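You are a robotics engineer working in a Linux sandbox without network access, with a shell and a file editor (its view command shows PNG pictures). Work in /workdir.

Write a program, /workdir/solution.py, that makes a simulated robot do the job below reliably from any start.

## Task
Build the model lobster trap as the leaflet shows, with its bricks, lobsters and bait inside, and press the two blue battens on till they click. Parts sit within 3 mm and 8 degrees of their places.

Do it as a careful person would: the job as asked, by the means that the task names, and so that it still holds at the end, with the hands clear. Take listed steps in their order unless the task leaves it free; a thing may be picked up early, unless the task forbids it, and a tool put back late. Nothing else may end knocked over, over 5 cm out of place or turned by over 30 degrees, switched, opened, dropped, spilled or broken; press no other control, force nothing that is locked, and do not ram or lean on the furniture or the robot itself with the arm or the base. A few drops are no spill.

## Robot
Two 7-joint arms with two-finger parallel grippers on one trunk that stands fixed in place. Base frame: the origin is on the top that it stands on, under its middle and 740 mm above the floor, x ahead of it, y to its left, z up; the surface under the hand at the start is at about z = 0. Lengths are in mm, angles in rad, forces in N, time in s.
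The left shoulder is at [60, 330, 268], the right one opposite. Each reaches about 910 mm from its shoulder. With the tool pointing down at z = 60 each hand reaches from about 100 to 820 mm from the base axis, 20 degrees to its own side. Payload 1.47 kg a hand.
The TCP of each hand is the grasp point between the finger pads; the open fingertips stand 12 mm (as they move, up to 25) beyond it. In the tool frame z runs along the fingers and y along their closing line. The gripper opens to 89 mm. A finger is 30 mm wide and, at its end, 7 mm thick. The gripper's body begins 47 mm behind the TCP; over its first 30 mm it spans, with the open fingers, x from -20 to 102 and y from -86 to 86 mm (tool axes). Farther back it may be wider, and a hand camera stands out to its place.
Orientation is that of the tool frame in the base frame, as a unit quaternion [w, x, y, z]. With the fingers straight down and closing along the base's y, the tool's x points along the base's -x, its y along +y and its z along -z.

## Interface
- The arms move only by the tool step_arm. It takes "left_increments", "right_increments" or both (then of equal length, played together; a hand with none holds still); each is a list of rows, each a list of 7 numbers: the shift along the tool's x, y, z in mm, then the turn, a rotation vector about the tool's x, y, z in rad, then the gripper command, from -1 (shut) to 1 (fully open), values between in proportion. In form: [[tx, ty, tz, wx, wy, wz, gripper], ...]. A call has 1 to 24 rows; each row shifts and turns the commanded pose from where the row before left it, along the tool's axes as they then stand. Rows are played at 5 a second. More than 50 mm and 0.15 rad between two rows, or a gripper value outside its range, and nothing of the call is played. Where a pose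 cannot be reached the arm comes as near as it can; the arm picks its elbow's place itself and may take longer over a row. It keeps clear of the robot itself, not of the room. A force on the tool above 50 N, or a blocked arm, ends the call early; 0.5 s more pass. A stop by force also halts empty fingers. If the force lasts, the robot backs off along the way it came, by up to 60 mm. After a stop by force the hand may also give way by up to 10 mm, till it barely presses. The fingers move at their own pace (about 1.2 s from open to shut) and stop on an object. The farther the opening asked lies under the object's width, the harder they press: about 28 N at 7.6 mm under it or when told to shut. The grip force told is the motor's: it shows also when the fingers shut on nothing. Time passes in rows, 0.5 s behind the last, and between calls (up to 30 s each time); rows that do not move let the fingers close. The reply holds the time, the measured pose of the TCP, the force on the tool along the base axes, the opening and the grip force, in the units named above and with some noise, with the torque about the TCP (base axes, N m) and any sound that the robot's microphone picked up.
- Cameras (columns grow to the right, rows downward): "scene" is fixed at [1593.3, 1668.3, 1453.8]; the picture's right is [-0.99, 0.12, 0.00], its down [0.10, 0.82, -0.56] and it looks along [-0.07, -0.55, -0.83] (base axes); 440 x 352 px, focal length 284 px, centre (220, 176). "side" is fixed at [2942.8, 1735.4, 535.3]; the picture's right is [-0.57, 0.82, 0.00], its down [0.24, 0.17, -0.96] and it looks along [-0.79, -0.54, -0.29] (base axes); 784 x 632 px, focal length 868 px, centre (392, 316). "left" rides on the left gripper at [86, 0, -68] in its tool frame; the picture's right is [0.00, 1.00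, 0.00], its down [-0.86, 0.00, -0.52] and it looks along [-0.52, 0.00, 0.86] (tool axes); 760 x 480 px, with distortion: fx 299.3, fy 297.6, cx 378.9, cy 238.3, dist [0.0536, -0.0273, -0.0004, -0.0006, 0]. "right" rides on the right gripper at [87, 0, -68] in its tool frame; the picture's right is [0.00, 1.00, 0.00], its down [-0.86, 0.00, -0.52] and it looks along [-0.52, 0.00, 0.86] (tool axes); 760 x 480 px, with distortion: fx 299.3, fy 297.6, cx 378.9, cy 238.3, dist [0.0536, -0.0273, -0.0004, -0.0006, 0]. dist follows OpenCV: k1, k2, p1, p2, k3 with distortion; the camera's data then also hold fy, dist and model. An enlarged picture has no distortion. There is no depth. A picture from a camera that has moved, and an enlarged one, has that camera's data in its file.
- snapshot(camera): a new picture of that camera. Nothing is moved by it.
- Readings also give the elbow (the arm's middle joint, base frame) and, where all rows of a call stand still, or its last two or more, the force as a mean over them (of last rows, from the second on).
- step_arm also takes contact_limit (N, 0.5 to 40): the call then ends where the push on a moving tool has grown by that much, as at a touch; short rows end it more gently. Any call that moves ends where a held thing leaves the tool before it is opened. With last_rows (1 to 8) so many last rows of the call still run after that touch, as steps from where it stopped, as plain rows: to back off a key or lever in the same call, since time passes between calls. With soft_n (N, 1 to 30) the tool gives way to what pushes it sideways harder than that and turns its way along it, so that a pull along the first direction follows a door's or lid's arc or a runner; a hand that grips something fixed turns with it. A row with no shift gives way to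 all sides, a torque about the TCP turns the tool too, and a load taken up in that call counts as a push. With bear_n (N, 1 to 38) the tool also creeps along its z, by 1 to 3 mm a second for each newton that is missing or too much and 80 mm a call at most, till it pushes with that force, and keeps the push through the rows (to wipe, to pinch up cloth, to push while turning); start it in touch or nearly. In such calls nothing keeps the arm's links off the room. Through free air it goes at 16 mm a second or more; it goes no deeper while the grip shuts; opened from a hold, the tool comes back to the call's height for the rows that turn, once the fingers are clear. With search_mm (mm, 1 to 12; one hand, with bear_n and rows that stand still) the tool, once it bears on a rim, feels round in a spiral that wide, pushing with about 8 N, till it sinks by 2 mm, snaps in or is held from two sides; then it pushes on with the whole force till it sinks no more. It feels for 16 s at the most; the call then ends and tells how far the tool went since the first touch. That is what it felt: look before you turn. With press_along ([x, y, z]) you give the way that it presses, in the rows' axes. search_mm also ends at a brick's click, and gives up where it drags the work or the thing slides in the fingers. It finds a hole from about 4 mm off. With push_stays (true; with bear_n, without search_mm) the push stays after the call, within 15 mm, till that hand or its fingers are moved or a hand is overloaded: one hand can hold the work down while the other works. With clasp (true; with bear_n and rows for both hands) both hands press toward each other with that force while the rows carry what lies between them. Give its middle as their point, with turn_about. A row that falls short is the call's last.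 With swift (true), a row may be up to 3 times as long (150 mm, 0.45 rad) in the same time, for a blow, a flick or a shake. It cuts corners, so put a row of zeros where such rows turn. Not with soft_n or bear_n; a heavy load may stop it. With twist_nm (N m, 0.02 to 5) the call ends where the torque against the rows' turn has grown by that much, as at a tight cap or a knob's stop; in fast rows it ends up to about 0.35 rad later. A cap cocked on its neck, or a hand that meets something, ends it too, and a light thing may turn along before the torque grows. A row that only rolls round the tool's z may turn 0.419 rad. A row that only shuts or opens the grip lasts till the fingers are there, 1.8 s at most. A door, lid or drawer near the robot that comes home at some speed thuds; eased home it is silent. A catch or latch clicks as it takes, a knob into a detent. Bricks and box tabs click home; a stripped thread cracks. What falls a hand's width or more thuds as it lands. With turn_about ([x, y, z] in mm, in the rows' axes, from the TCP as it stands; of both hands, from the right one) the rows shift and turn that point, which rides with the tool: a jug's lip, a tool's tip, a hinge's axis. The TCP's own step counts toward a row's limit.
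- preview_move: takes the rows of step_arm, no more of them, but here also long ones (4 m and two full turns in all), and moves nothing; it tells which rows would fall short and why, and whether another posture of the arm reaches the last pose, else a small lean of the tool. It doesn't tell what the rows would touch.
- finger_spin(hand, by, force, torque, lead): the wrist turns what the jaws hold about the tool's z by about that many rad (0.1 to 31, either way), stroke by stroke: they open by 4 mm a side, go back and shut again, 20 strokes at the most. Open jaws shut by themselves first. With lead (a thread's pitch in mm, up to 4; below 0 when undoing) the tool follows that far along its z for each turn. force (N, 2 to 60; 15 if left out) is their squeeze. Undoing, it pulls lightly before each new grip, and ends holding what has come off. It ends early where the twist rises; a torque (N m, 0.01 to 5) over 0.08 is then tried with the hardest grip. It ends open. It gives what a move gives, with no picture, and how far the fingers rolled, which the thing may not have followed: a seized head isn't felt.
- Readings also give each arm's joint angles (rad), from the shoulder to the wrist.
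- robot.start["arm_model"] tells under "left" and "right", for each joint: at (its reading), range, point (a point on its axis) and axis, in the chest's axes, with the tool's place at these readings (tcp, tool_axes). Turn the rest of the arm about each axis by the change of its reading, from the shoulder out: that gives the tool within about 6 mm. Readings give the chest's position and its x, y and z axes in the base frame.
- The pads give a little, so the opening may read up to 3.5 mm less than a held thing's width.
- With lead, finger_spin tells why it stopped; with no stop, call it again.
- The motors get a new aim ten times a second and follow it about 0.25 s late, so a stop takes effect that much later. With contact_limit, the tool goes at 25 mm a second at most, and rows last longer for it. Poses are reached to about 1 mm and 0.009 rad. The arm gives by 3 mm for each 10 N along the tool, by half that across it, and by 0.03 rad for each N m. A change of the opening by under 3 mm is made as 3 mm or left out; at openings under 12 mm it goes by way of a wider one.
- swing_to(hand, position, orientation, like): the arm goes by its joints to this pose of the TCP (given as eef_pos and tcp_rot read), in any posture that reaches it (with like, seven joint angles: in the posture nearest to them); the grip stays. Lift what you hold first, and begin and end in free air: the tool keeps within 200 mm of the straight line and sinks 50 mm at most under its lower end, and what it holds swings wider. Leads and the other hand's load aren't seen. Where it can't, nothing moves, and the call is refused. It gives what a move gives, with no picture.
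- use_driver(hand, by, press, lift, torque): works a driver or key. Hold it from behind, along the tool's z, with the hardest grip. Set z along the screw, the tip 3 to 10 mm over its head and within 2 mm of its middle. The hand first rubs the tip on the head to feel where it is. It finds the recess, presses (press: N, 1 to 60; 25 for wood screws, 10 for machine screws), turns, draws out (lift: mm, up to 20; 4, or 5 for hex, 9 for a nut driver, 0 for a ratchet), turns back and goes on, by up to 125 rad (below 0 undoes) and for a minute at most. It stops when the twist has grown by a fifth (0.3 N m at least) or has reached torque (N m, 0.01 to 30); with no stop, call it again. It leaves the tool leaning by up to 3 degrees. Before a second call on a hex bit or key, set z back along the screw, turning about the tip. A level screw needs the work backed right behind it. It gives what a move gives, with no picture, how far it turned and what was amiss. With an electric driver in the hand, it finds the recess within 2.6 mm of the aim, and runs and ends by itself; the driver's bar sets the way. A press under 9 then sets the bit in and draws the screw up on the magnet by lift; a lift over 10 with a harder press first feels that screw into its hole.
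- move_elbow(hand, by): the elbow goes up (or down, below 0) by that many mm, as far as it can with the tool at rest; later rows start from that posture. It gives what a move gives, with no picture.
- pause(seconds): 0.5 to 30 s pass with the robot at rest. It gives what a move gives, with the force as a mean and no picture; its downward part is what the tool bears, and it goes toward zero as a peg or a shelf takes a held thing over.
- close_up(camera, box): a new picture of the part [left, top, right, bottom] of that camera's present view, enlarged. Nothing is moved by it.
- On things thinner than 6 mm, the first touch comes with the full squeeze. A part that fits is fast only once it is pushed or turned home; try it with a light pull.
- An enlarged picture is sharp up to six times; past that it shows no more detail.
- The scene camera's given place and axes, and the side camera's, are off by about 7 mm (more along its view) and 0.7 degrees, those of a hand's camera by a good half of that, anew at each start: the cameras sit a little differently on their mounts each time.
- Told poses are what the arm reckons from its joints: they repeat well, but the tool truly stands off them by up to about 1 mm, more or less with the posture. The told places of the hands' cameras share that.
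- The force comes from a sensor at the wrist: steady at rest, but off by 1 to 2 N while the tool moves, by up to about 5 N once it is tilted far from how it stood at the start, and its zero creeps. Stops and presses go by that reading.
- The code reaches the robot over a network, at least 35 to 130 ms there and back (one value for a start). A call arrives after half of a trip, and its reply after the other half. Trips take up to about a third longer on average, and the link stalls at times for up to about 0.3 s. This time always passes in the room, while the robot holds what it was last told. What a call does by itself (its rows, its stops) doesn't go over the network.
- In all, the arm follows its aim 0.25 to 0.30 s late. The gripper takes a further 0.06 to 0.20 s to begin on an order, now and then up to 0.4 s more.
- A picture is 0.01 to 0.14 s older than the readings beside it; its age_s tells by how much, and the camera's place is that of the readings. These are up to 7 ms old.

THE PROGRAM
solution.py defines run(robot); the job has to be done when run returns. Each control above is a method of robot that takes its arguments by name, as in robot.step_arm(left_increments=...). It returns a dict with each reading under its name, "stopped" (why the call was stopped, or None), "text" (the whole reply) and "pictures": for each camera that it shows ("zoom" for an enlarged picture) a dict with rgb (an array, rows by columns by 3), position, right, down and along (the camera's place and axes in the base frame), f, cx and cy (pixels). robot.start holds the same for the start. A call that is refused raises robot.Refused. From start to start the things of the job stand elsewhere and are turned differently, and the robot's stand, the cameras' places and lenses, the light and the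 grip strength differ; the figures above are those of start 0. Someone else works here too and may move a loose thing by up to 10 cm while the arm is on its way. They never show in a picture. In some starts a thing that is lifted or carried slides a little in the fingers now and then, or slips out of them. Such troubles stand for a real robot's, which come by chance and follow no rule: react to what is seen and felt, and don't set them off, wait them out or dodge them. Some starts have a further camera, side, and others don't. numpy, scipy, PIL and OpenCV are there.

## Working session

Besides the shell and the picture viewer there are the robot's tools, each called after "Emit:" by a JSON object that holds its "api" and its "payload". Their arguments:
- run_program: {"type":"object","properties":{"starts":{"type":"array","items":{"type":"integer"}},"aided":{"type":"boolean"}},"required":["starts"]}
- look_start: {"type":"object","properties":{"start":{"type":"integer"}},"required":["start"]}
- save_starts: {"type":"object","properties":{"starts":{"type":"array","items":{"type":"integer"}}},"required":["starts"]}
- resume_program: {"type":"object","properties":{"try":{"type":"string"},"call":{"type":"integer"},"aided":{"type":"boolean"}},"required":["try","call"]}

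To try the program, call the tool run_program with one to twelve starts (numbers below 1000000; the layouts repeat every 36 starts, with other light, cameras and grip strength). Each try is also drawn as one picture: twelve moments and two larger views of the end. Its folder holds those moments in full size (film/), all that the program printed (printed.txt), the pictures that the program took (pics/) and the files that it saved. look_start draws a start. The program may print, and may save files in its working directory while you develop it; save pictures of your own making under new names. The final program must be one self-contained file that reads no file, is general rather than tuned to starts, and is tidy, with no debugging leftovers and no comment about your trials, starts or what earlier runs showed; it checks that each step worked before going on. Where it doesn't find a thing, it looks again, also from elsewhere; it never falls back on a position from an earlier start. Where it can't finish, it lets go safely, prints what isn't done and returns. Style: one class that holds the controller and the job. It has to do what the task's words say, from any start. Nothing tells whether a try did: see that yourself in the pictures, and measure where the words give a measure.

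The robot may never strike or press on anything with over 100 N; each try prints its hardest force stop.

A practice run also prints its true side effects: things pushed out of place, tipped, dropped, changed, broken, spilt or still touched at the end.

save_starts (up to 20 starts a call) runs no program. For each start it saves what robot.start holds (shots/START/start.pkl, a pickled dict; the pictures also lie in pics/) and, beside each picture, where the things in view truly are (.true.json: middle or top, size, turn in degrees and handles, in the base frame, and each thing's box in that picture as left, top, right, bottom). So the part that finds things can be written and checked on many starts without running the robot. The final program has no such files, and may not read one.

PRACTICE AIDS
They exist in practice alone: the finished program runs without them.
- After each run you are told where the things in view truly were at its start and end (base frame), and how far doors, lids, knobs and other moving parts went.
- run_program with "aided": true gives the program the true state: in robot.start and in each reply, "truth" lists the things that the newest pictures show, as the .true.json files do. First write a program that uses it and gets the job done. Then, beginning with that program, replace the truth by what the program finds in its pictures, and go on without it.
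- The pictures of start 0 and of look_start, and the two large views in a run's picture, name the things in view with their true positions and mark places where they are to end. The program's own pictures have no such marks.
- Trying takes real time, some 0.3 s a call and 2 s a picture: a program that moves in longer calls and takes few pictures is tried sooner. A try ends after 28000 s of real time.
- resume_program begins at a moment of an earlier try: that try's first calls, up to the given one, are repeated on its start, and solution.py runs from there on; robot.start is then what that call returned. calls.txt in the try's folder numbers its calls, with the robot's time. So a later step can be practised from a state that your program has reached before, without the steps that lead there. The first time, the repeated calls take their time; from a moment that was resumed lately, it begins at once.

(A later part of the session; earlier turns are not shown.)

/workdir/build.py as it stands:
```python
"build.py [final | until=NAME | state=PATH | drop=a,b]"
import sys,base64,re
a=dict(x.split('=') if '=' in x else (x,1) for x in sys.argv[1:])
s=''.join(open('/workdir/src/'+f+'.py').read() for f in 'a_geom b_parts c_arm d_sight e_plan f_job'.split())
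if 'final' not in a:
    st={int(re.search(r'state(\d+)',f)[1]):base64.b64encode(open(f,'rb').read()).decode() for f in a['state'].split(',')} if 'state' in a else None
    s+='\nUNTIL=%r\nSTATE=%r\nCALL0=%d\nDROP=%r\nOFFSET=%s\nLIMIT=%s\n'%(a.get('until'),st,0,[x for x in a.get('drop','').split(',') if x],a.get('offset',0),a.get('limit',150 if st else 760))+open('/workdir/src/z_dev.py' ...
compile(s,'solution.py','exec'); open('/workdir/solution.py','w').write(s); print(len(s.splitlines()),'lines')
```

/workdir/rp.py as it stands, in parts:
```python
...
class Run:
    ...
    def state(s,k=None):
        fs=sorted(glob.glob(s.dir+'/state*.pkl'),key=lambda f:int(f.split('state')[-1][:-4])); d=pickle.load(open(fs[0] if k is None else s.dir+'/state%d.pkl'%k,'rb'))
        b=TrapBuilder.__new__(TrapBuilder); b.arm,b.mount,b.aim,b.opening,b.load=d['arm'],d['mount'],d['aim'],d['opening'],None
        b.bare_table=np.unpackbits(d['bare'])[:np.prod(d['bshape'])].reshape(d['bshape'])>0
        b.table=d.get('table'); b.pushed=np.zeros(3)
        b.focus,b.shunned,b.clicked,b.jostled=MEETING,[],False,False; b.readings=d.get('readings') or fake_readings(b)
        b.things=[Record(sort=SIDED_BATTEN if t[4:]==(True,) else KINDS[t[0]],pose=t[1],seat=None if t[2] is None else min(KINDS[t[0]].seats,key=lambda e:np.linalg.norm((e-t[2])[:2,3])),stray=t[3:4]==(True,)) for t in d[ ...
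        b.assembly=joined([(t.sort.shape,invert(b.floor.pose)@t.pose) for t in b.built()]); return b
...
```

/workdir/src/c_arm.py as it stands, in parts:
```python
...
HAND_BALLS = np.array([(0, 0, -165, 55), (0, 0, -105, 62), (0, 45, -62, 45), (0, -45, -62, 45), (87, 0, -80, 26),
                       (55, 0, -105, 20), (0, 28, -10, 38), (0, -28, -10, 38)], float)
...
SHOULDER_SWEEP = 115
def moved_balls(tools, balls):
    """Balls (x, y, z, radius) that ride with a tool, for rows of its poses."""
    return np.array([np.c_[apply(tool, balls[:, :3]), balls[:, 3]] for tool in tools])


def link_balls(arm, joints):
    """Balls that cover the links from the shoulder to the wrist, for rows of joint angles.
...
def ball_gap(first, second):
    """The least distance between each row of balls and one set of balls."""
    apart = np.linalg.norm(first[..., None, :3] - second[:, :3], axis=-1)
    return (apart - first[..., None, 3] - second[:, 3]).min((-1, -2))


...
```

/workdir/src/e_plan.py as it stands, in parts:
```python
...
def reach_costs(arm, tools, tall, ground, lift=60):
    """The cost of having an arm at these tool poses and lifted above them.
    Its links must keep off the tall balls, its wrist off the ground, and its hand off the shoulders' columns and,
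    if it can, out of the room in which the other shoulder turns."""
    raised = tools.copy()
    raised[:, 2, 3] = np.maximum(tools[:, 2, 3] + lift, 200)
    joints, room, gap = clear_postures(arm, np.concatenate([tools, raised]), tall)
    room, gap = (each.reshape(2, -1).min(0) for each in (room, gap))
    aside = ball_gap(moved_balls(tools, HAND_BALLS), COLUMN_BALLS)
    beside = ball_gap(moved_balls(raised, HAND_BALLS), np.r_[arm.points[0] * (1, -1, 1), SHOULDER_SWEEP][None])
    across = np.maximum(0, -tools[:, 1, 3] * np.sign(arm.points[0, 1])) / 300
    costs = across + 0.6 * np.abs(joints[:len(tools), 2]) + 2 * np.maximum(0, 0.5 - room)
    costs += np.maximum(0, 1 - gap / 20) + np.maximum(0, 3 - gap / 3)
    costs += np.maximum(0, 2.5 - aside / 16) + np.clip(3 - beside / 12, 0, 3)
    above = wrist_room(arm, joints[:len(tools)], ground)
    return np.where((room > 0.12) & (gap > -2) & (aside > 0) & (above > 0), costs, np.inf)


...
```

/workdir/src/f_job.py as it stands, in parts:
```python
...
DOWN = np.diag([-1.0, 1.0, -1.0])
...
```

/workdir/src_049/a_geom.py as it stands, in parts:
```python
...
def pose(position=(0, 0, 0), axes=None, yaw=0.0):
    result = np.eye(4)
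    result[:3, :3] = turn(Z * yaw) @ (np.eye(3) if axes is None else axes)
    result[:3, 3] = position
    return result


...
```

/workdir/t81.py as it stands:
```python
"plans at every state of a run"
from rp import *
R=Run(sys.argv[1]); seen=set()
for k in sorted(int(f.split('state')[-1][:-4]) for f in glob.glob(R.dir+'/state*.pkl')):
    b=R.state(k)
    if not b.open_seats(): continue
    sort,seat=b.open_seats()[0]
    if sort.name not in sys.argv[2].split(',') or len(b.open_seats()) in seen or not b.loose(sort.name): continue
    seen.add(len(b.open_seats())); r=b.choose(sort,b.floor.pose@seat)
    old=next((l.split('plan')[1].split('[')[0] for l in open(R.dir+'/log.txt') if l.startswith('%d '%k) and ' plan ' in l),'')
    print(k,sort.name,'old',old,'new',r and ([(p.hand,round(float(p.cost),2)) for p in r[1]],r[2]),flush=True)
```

```bash
cd /workdir && for r in 050_start383 046_start347 043_start311; do echo == $r; n=$(grep -n "fetch end frame" runs/$r/log.txt | tail -1 | cut -d: -f1); sed -n "$n,$((n+22))p" runs/$r/log.txt | grep -v "#" | cut -c1-150; done; sed -n 95,175p src/c_arm.py
```

```text
== 050_start383
262 585 102 1144  fetch end frame [115.   0.  20.]
262 585 102 1144   plan right 0.57 16 26 [197.23 134.69  61.42] z [-0.  0. -1.] to [387.07 -81.99  63.  ] z [ 0. -0. -1.] True
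262 585 102 1144   pick   True
262 585 102 1145    park left False 
262 585 102 1145     swing left [-20. 790. 490.]
263 589 102 1148      > step l 10  [533.1  97.  354.9] e [-0.7 -1.5  0.1] F [ 0.4 -0.4  0.1] g 20.8 q3 0.13 q7 -0.22 L399 
264 590 102 1149      > step l 2  [533.1  97.  354.9] e [-0.7 -1.5  0.1] F [ 0.4 -0.4  0.1] g 20.8 q3 0.13 q7 -0.22 L399 
265 593 102 1152      > swin l 0  [-21.2 789.9 490.5] e [-868.1 -184.4 -134.8] F [ 0.6 -0.5 -0.2] g 20.8 q3 -0.07 q7 -0.18 L446 
266 599 102 1159    > step r 24  [197.6 134.8 152.2] e [ 0.4 -0.1  0.4] F [ 0.6 -0.3  0.5] g 26.4 q3 0.50 q7 0.57 L60 
266 599 102 1159    watch left end frame [387.07 -81.99  20.  ] [-0.    0.   88.99]
266 599 103 1160     swing left [514.98  25.34 357.3 ] 0.0
267 602 103 1162      > step l 6  [-20.4 789.9 489.8] e [-0.1 -0.4  0.2] F [ 0.3 -0.6 -0.3] g 88.8 q3 -0.07 q7 -0.18 L446 
268 604 103 1163      > step l 2  [-20.4 789.9 489.8] e [-0.1 -0.4  0.2] F [ 0.4 -0.6 -0.3] g 88.8 q3 -0.07 q7 -0.18 L446 
269 608 103 1167      > swin l 0  [515.5  26.4 357.8] e [-763.9  535.9  129.8] F [ 0.4 -0.9 -0.5] g 88.8 q3 0.03 q7 1.18 L393 
270 611 103 1171     > step l 9  [515.2  25.8 214.6] e [ 0.4 -0.2 -0.2] F [ 0.3 -0.4 -0.5] g 88.8 q3 0.04 q7 1.08 L394 
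272 612 103 1173    > step r 1 8 [197.6 134.3 151.1] e [-0.3 -0.1  0.2] F [ 0.1 -0.4  0.6] g 26.4 q3 0.50 q7 0.56 L60 
274 613 103 1175    > step r 2 8 [198.5 134.2 145.5] e [ 0.3  0.5 -0.3] F [ 0.4 -0.2  0.6] g 26.4 q3 0.50 q7 0.57 L60 
275 616 103 1178    > step r 11 8 [198.6 134.2 106.9] e [0.3 0.6 0.3] F [ 0.2 -0.3  0.8] g 26.4 q3 0.48 q7 0.60 L56 
276 617 103 1181    > step r 1  [198.1 135.  107. ] e [ 0.5 -0.3  0.2] F [ 0.4 -0.1  0.7] g 16.1 q3 0.48 q7 0.61 L56 
277 620 103 1187    > step r 12  [198.2 134.4 241.4] e [ 0.2  0.2 -0.3] F [ 0.2  0.2 -0.3] g 16.1 q3 0.52 q7 0.51 L65 
277 620 103 1187  insert
== 046_start347
247 527 91 974  fetch end frame [115.   0.  20.]
247 527 91 975   plan right 0.57 16 26 [198.26 134.31  60.4 ] z [-0.  0. -1.] to [388.22 -81.5   63.  ] z [ 0. -0. -1.] True
247 527 91 975   pick   True
247 527 91 975    park left False 
247 527 91 975     swing left [-20. 790. 490.]
248 531 91 978      > step l 10  [534.5  97.9 355.7] e [-0.2 -0.6 -0.6] F [0.3 0.6 0.1] g 20.8 q3 -0.06 q7 -0.25 L399 
249 532 91 979      > step l 2  [534.5  97.9 355.5] e [-0.2 -0.6 -0.4] F [0.2 0.6 0.2] g 20.8 q3 -0.06 q7 -0.25 L399 
250 535 91 982      > swin l 0  [-20.2 790.2 489.9] e [-869.4 -174.5 -136.6] F [0.4 0.6 0. ] g 20.8 q3 -0.14 q7 -0.19 L446 
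251 542 91 988    > step r 24  [197.4 132.9 153.7] e [-1.5  0.2 -1.2] F [-0.1  0.1 -0.4] g 26.4 q3 0.34 q7 0.53 L64 
251 542 91 988    watch left end frame [388.22 -81.5   20.  ] [-0.    0.   88.99]
251 542 92 988     swing left [516.13  25.83 357.3 ] 0.0
252 545 92 991      > step l 6  [-20.3 790.2 489.9] e [ 0.2 -0.3  0.1] F [0.3 0.6 0. ] g 88.8 q3 -0.14 q7 -0.19 L446 
253 546 92 991      > step l 2  [-20.3 790.2 489.9] e [ 0.2 -0.3  0.1] F [0.4 0.8 0.1] g 88.8 q3 -0.14 q7 -0.19 L446 
254 550 92 995      > swin l 0  [516.6  26.7 357. ] e [-761.4  538.9  136.9] F [0.1 0.6 0.2] g 88.8 q3 0.02 q7 1.18 L392 
255 554 92 997     > step l 9  [516.2  25.7 214.4] e [0.  0.1 0.1] F [0.1 0.7 0.2] g 88.8 q3 0.02 q7 1.07 L393 
257 554 92 999    > step r 1 8 [198.2 133.8 150.8] e [ 0.3  0.3 -0.4] F [-0.2  0.  -0.5] g 26.4 q3 0.34 q7 0.55 L63 
259 556 92 1001    > step r 2 8 [197.6 133.1 143.7] e [-0.6  0.   0.6] F [-0.3  0.2 -0.2] g 26.4 q3 0.34 q7 0.54 L63 
260 558 92 1003    > step r 11 8 [197.6 133.4 106.1] e [-0.4 -0.1  0.2] F [-0.3  0.2  0. ] g 26.4 q3 0.25 q7 0.55 L60 
261 560 92 1007    > step r 1  [197.6 133.4 106.2] e [-0.4 -0.1  0.1] F [-0.5 -0.1  0.1] g 16.1 q3 0.25 q7 0.54 L60 
262 563 92 1011    > step r 12  [198.5 132.8 242. ] e [-0.2  0.9 -0.9] F [ 0.   0.4 -0.6] g 16.1 q3 0.28 q7 0.49 L69 
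262 563 92 1011  insert
== 043_start311
484 1220 201 1905  fetch end frame [115.   0.  20.]
484 1220 202 1906   plan right 0.57 16 26 [197.08 135.06  60.81] z [-0.  0. -1.] to [390.16 -82.6   63.  ] z [ 0. -0. -1.] True
484 1220 202 1906   pick   True
484 1220 202 1907    park left False 
485 1225 202 1912     > step l 14  [535.6  96.4 354.7] e [ 0.2 -0.1  0.4] F [ 0.  -0.3 -0.1] g 20.7 q3 0.18 q7 -0.20 L400 
485 1225 202 1912     swing left [-20. 790. 490.]
486 1228 202 1915      > swin l 0  [-20.3 790.5 489.9] e [-869.7 -188.3 -131.5] F [-0.1 -0.2 -0.2] g 20.7 q3 -0.06 q7 -0.18 L448 
487 1235 202 1920    > step r 24  [197.5 135.  151.4] e [0.3 0.1 1.2] F [-0.9 -0.1 -0.1] g 26.1 q3 0.02 q7 0.51 L65 
487 1235 202 1920    watch left end frame [390.16 -82.6   20.  ] [-0.    0.   88.99]
488 1237 202 1923     > step l 2  [-20.3 790.5 490. ] e [ 0.5 -0.3  0. ] F [-0.1 -0.4 -0.3] g 88.8 q3 -0.07 q7 -0.18 L448 
488 1237 202 1923     swing left [518.07  24.73 346.01] 0.0
489 1240 202 1926      > swin l 0  [518.1  24.3 345.7] e [-767.1  536.   148.3] F [-0.6 -0.9 -0.6] g 88.8 q3 0.01 q7 1.17 L394 
490 1243 202 1929     > step l 9  [518.   25.  214.8] e [ 0.  -0.3 -0.3] F [-0.8 -0.9 -0.4] g 88.8 q3 0.02 q7 1.07 L394 
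492 1244 202 1931    > step r 1 8 [197.6 134.9 151.3] e [ 0.5 -0.8 -0.6] F [-1.1 -0.2 -0.1] g 26.1 q3 0.02 q7 0.49 L65 
494 1245 203 1933    > step r 2 8 [198.7 133.2 144.5] e [0.2 1.3 0.1] F [-0.9 -0.1  0. ] g 26.1 q3 0.02 q7 0.50 L64 
495 1248 203 1935    > step r 11 8 [197.6 133.4 105.3] e [-0.5  0.4  1.2] F [-1.   0.   0.2] g 26.1 q3 0.02 q7 0.51 L61 
496 1250 203 1938    > step r 1  [197.3 133.8 105.5] e [-0.4 -0.1  1. ] F [-1.  -0.2  0.3] g 15.9 q3 0.02 q7 0.50 L61 
497 1253 203 1945    > step r 12  [197.7 133.9 240.9] e [-0.   0.1  0.2] F [-1.  -0.3 -0.7] g 15.9 q3 0.05 q7 0.50 L69 
497 1253 203 1945  insert
498 1257 203 1950   > step r 16  [390.5 -82.8 241.1] e [ 0.4 -0.1 -0.1] F [-0.9 -0.3 -0.6] g 15.9 q3 -0.25 q7 1.38 L81 
498 1257 203 1950   watch left end frame [390.16 -82.6   20.  ] [-0.    0.   88.99]
        slope = np.dstack([np.cross(axes, tools[:, None, :3, 3] - points) / 300, np.cross(axes, along)])[:, free]
        step = np.linalg.solve(slope @ slope.transpose(0, 2, 1) + 2e-3 * np.eye(5), slope @ miss[..., None])[..., 0]
        joints[:, free] += step / np.maximum(1, np.abs(step).max(1, keepdims=True) / 0.35)
    tools, _, axes = arm_state(arm, joints)
    joints[:, 6] = np.arctan2((np.cross(tools[:, :3, 0], targets[:, :3, 0]) * axes[:, 6]).sum(1),
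                              (tools[:, :3, 0] * targets[:, :3, 0]).sum(1))
    return joints, np.where(np.abs(miss).max(1) < 0.005, leeway(arm, joints), -1)


def follow(arm, joints, path):
    """The joint angles along a path when the joints move as little as they can; None if the arm can't follow."""
    result = []
    for target in path:
        for _ in range(8):
            (tool,), (points,), (axes,) = arm_state(arm, joints[None])
            miss = np.r_[(target - tool)[:3, 3] / 300, turn_vector(target[:3, :3] @ tool[:3, :3].T)]
            slope = np.c_[np.cross(axes, tool[:3, 3] - points) / 300, axes]
            joints = joints + slope @ np.linalg.solve(slope.T @ slope + 2e-4 * np.eye(6), miss)
            if np.abs(miss).max() < 0.01:
                break
        else:
            return None
        result.append(joints)
    return np.array(result)


HAND_BALLS = np.array([(0, 0, -165, 55), (0, 0, -105, 62), (0, 45, -62, 45), (0, -45, -62, 45), (87, 0, -80, 26),
                       (55, 0, -105, 20), (0, 28, -10, 38), (0, -28, -10, 38)], float)
COLUMN_BALLS = np.array([(60, 330 * side, z, 60) for side in SIDES for z in range(20, 290, 40)], float)
SHOULDER_SWEEP = 115


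def moved_balls(tools, balls):
    """Balls (x, y, z, radius) that ride with a tool, for rows of its poses."""
    return np.array([np.c_[apply(tool, balls[:, :3]), balls[:, 3]] for tool in tools])


def link_balls(arm, joints):
    """Balls that cover the links from the shoulder to the wrist, for rows of joint angles.
    The shoulder, the upper arm and the forearm each have a part that bulges toward the other arm."""
    _, points, axes = arm_state(arm, joints)
    shoulder, upper, elbow, wrist, flange = (points[:, k] for k in (1, 2, 3, 4, 6))
    lower = wrist + 0.8 * axes[:, 4] * ((elbow - wrist) * axes[:, 4]).sum(1, keepdims=True)
    inward, up, back = -np.sign(arm.points[0, 1]) * axes, unit(upper - shoulder), unit(lower - wrist)
    bulge, cuff = shoulder + 48 * inward[:, 1] + 16 * np.cross(axes[:, 1], up), wrist + 50 * inward[:, 5]
    links = ((shoulder, shoulder + 58 * inward[:, 1], 1, 56), (bulge + 15 * up, bulge + 110 * up, 3, 48),
             (shoulder, upper, 5, 64), (upper, elbow, 1, 72), (elbow, lower, 2, 65), (lower, wrist, 5, 62),
             (cuff + 140 * back, cuff, 2, 48), (wrist, flange, 2, 58))
    return np.stack([np.c_[a + (b - a) * (n + 1) / count, np.full(len(a), radius)]
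                     for a, b, count, radius in links for n in range(count)], 1)


def ball_gap(first, second):
    """The least distance between each row of balls and one set of balls."""
    apart = np.linalg.norm(first[..., None, :3] - second[:, :3], axis=-1)
    return (apart - first[..., None, 3] - second[:, 3]).min((-1, -2))


def link_gap(arm, joints, tall):
    """How far the links keep off some tall balls, for rows of joint angles."""
    return ball_gap(link_balls(arm, joints)[:, 1:10], tall)


def wrist_room(arm, joints, ground):
    """How far the wrist stays above a height map, for rows of joint angles."""
    underside = np.vstack([circle(np.sin(angle), 12) - Z * np.cos(angle) for angle in (0.25, 0.7, 1.3)])
    balls = link_balls(arm, joints)[:, -5:, None]
    return headroom(ground, balls[..., :3] + balls[..., 3:] * underside).min(1)


def clear_postures(arm, targets, tall):
    """Postures with the elbow swivelled where that keeps the links off the tall balls, their leeway, and that gap."""
    joints, room = postures(arm, targets)
    gap = link_gap(arm, joints, tall)
    for swivel in (0.75, -0.5):
        tight = np.flatnonzero((gap < 15) & (room > 0))
        if len(tight):
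            swivelled, slack = postures(arm, targets[tight], swivel)
            wider = link_gap(arm, swivelled, tall)
            better = (wider > gap[tight] + 4) & (slack > 0.12)
            for old, new in ((joints, swivelled), (room, slack), (gap, wider)):
```

```bash
cd /workdir && cat > t82.py <<'E'
from rp import *
R=Run('059_start419'); b=R.state(280)
L,Rr=b.arm['left'],b.arm['right']
far=np.array([-1.681, 0.145, -0.073, 1.087, 0.01, 1.911, -1.747])
lb=link_balls(L,far[None])[0]; print(lb[:10].round())
def T(p,q): return pose(np.array(p),Rotation.from_quat([*q[1:],q[0]]).as_matrix())
cases={'bead stuck':T([239.9,276,142.6],[0,.539,.842,0])}
for y in np.arange(4)*np.pi/2+np.pi/4:
    cases['bat1 %.1f'%y]=pose((152.7,177.7,200),DOWN,y); cases['bat2 %.1f'%y]=pose((89,182,200),DOWN,y)
    cases['bead %.1f'%y]=pose((240,276,200),DOWN,y); cases['buoy %.1f'%y]=pose((205,311,210),DOWN,y)
for n,t in sorted(cases.items()):
    h=moved_balls(t[None],HAND_BALLS)
    print(n,t[:2,0].round(1),'links',ball_gap(h,lb).round(),'sweep',ball_gap(h,np.array([[60,330,268,115.]])).round(),'bulge',ball_gap(h,np.array([[110,330,285,70.]])).round())
E
python t82.py
```

```text
[[118. 336. 268.  56.]
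 [105. 358. 312.  48.]
 [105. 362. 343.  48.]
 [104. 367. 374.  48.]
 [ 59. 339. 326.  64.]
 [ 58. 347. 384.  64.]
 [ 57. 355. 442.  64.]
 [ 56. 364. 500.  64.]
 [ 55. 372. 558.  64.]
 [ 46. 423. 550.  72.]]
bat1 0.8 [-0.7 -0.7] links [26.] sweep [-25.] bulge [8.]
bat1 2.4 [ 0.7 -0.7] links [43.] sweep [5.] bulge [27.]
bat1 3.9 [0.7 0.7] links [26.] sweep [-25.] bulge [8.]
bat1 5.5 [-0.7  0.7] links [20.] sweep [-44.] bulge [-3.]
bat2 0.8 [-0.7 -0.7] links [31.] sweep [-44.] bulge [15.]
bat2 2.4 [ 0.7 -0.7] links [22.] sweep [-29.] bulge [4.]
bat2 3.9 [0.7 0.7] links [17.] sweep [-44.] bulge [-0.]
bat2 5.5 [-0.7  0.7] links [20.] sweep [-48.] bulge [4.]
bead 0.8 [-0.7 -0.7] links [-6.] sweep [-10.] bulge [-12.]
bead 2.4 [ 0.7 -0.7] links [23.] sweep [11.] bulge [10.]
bead 3.9 [0.7 0.7] links [-6.] sweep [-10.] bulge [-12.]
bead 5.5 [-0.7  0.7] links [-20.] sweep [-22.] bulge [-27.]
bead stuck [-0.4  0.9] links [17.] sweep [9.] bulge [14.]
buoy 0.8 [-0.7 -0.7] links [-45.] sweep [-46.] bulge [-49.]
buoy 2.4 [ 0.7 -0.7] links [-21.] sweep [-36.] bulge [-33.]
buoy 3.9 [0.7 0.7] links [-45.] sweep [-46.] bulge [-49.]
buoy 5.5 [-0.7  0.7] links [-33.] sweep [-45.] bulge [-42.]
```

```bash
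cd /workdir && cp -r src src_059 && python - <<'E'
def sub(p,a,b):
    s=open(p).read(); assert s.count(a)==1,(p,a); open(p,'w').write(s.replace(a,b))
sub('src/c_arm.py',"SHOULDER_SWEEP = 115\n","SHOULDER_BALLS = np.array([(118, 336, 268, 56), (105, 360, 325, 48), (60, 340, 325, 64), (60, 348, 385, 64)], float)\n")
sub('src/e_plan.py',"    if it can, out of the room in which the other shoulder turns.","    if it can, well off the other shoulder as that stands with its arm leant aside.")
sub('src/e_plan.py',"""    raised = tools.copy()
    raised[:, 2, 3] = np.maximum(tools[:, 2, 3] + lift, 200)
""","""    raised, side = tools.copy(), np.sign(arm.points[0, 1])
    raised[:, 2, 3] = np.maximum(tools[:, 2, 3] + lift, 200)
""")
sub('src/e_plan.py',"np.r_[arm.points[0] * (1, -1, 1), SHOULDER_SWEEP][None])","SHOULDER_BALLS * (1, -side, 1, 1))")
sub('src/e_plan.py',"-tools[:, 1, 3] * np.sign(arm.points[0, 1])) / 300","-tools[:, 1, 3] * side) / 300")
sub('src/e_plan.py',"np.clip(3 - beside / 12, 0, 3)","np.clip(7 - beside / 4, 0, 3)")
E
python build.py; (timeout 500 python t81.py 059_start471 "bead,buoy,batten,brick,end frame" > /tmp/a.txt 2>&1 &  timeout 500 python t81.py 059_start455 "bead,buoy,batten,brick,end frame" > /tmp/b.txt 2>&1; wait); cat /tmp/a.txt; echo; cat /tmp/b.txt
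```

```text
2784 lines
53 bead old  left 1.76 24 34  new ([('left', 1.76)], True)
124 brick old  left 1.97 56 66  new ([('left', 1.97)], True)
148 brick old  left 3.31 56 66  new ([('left', 3.31)], False)
234 end frame old  right 0.35 16 26  new ([('right', 0.35)], True)
257 end frame old  right 0.71 16 26  new ([('right', 0.71)], True)
418 buoy old  left 1.92 30 40  new ([('left', 1.92)], True)
439 batten old  left 3.24 16 26  new ([('right', 2.0)], True)
477 batten old  left 4.68 16 26  new ([('right', 4.3)], True)

54 bead old  left 1.59 24 34  new ([('left', 1.59)], True)
127 brick old  left 1.21 56 66  new ([('left', 1.21)], True)
150 brick old  left 1.92 56 66  new ([('left', 1.92)], True)
219 end frame old  left 0.19 16 26  new ([('left', 0.19)], True)
241 end frame old  right 0.57 16 26  new ([('right', 0.57)], True)
375 buoy old  left 1.89 30 40  new ([('left', 1.89)], True)
395 batten old  left 2.78 16 26  new ([('right', 1.8)], True)
436 batten old  left 5.03 16 26  new ([('right', 4.1)], True)
```

```bash
cd /workdir && python build.py final && cp solution.py final_060.py && rm -rf src_060 && cp -r src src_060 && python -m pyflakes solution.py 2>&1 | head; python - <<'E'
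import ast,re
s=open('/workdir/solution.py').read(); t=ast.parse(s)
print('classes',[n.name for n in ast.walk(t) if isinstance(n,ast.ClassDef)])
names=[n.name for n in ast.walk(t) if isinstance(n,ast.FunctionDef)]+[x.id for n in t.body if isinstance(n,ast.Assign) for tg in n.targets for x in ast.walk(tg) if isinstance(x,ast.Name)]
print('unused',[n for n in names if len(re.findall(r'\b'+n+r'\b',s))<2])
E
grep -n "open(\|pickle\|truth\|print(\|imwrite\|sleep" solution.py; awk 'length>120' solution.py | wc -l; grep -n "#" solution.py | cut -c1-150; sed -n 1,30p solution.py
```

```text
2649 lines
python3.13: No module named pyflakes
classes ['Setback', 'NoWay', 'DeadEnd', 'TrapBuilder']
unused ['__init__']
2641:            print(f"Stopped because {reason}. Not fitted: {', '.join(sort.name for sort, _ in self.open_seats())}.")
2645:            print(f"The hands couldn't be parked because {reason}.")
0
29:# ---------------------------------------------------------------- rigid poses (4 x 4, mm)
78:# ---------------------------------------------------------------- shapes made of convex solids
176:# ---------------------------------------------------------------- height maps
205:# ---------------------------------------------------------------- the kit (each part's origin lies where it is seated)
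263:    backing.edges = backing.edges[:0]  # it has no edges to show; it tells a drawing of a part from the part itself
352:# a batten looks the same from both faces, but clicks only with one of them up
355:# in the order of the leaflet's steps
359:# ---------------------------------------------------------------- the gripper (tool axes) and the arm
575:# ---------------------------------------------------------------- pictures
577:# the hue (degrees) and saturation of each colour in glaring light, at its palest and at its deepest; then their spread
584:CHROMAS = (-0.18, 0.16), (-0.27, -0.16)  # log(red / green) and log(blue / green) of the table and of the trays
719:# ---------------------------------------------------------------- fitting shapes to pictures
854:# ---------------------------------------------------------------- finding shapes on the table
1077:# ---------------------------------------------------------------- finding a part that has fallen
1240:# ---------------------------------------------------------------- choosing how to hold a part
1470:# ---------------------------------------------------------------- the controller and the job
1480:MOST_PUSH = 42  # how far the trap may be pushed from its place
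1485:MISCALCULATIONS = ArithmeticError, LookupError, ValueError, cv2.error  # what a fit to a bad picture may raise
1558:    # ------------------------------------------------------------ readings and what is known
1636:    # ------------------------------------------------------------ moving the arms
1839:    # ------------------------------------------------------------ looking
2066:    # ------------------------------------------------------------ choosing how to move a part
2241:    # ------------------------------------------------------------ taking a part
2383:    # ------------------------------------------------------------ setting a part down
2557:            if force > HARDEST:  # it may lie on its wrong face, so it is taken as upside down from here on
2562:    # ------------------------------------------------------------ the job
"""Builds the model lobster trap.

The hands' cameras survey the table, and the known shapes of the kit are fitted to their pictures. The parts then go
in by the leaflet's order. For each, a grip is chosen that is free both where it lies and at its seat; it is measured
in the hand, lowered by feel and checked in its seat. The battens are pressed till they are heard to click. After any
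setback the robot looks again and plans afresh from what it sees.

TrapBuilder, at the end, holds the controller and the job. What comes before it only computes: geometry, the kit,
the arm's model, picture fitting and grip planning. Lengths are in mm, angles in rad, forces in N.
"""

from contextlib import contextmanager, suppress
from functools import lru_cache
from itertools import compress, islice, pairwise, product
from types import SimpleNamespace as Record

import cv2
import numpy as np
from scipy.linalg import eigh
from scipy.optimize import least_squares
from scipy.spatial import ConvexHull
from scipy.spatial.transform import Rotation

X, Y, Z = np.eye(3)
HANDS = {"left": 1, "right": -1}
WOOD = ("wood",)


# ---------------------------------------------------------------- rigid poses (4 x 4, mm)
```

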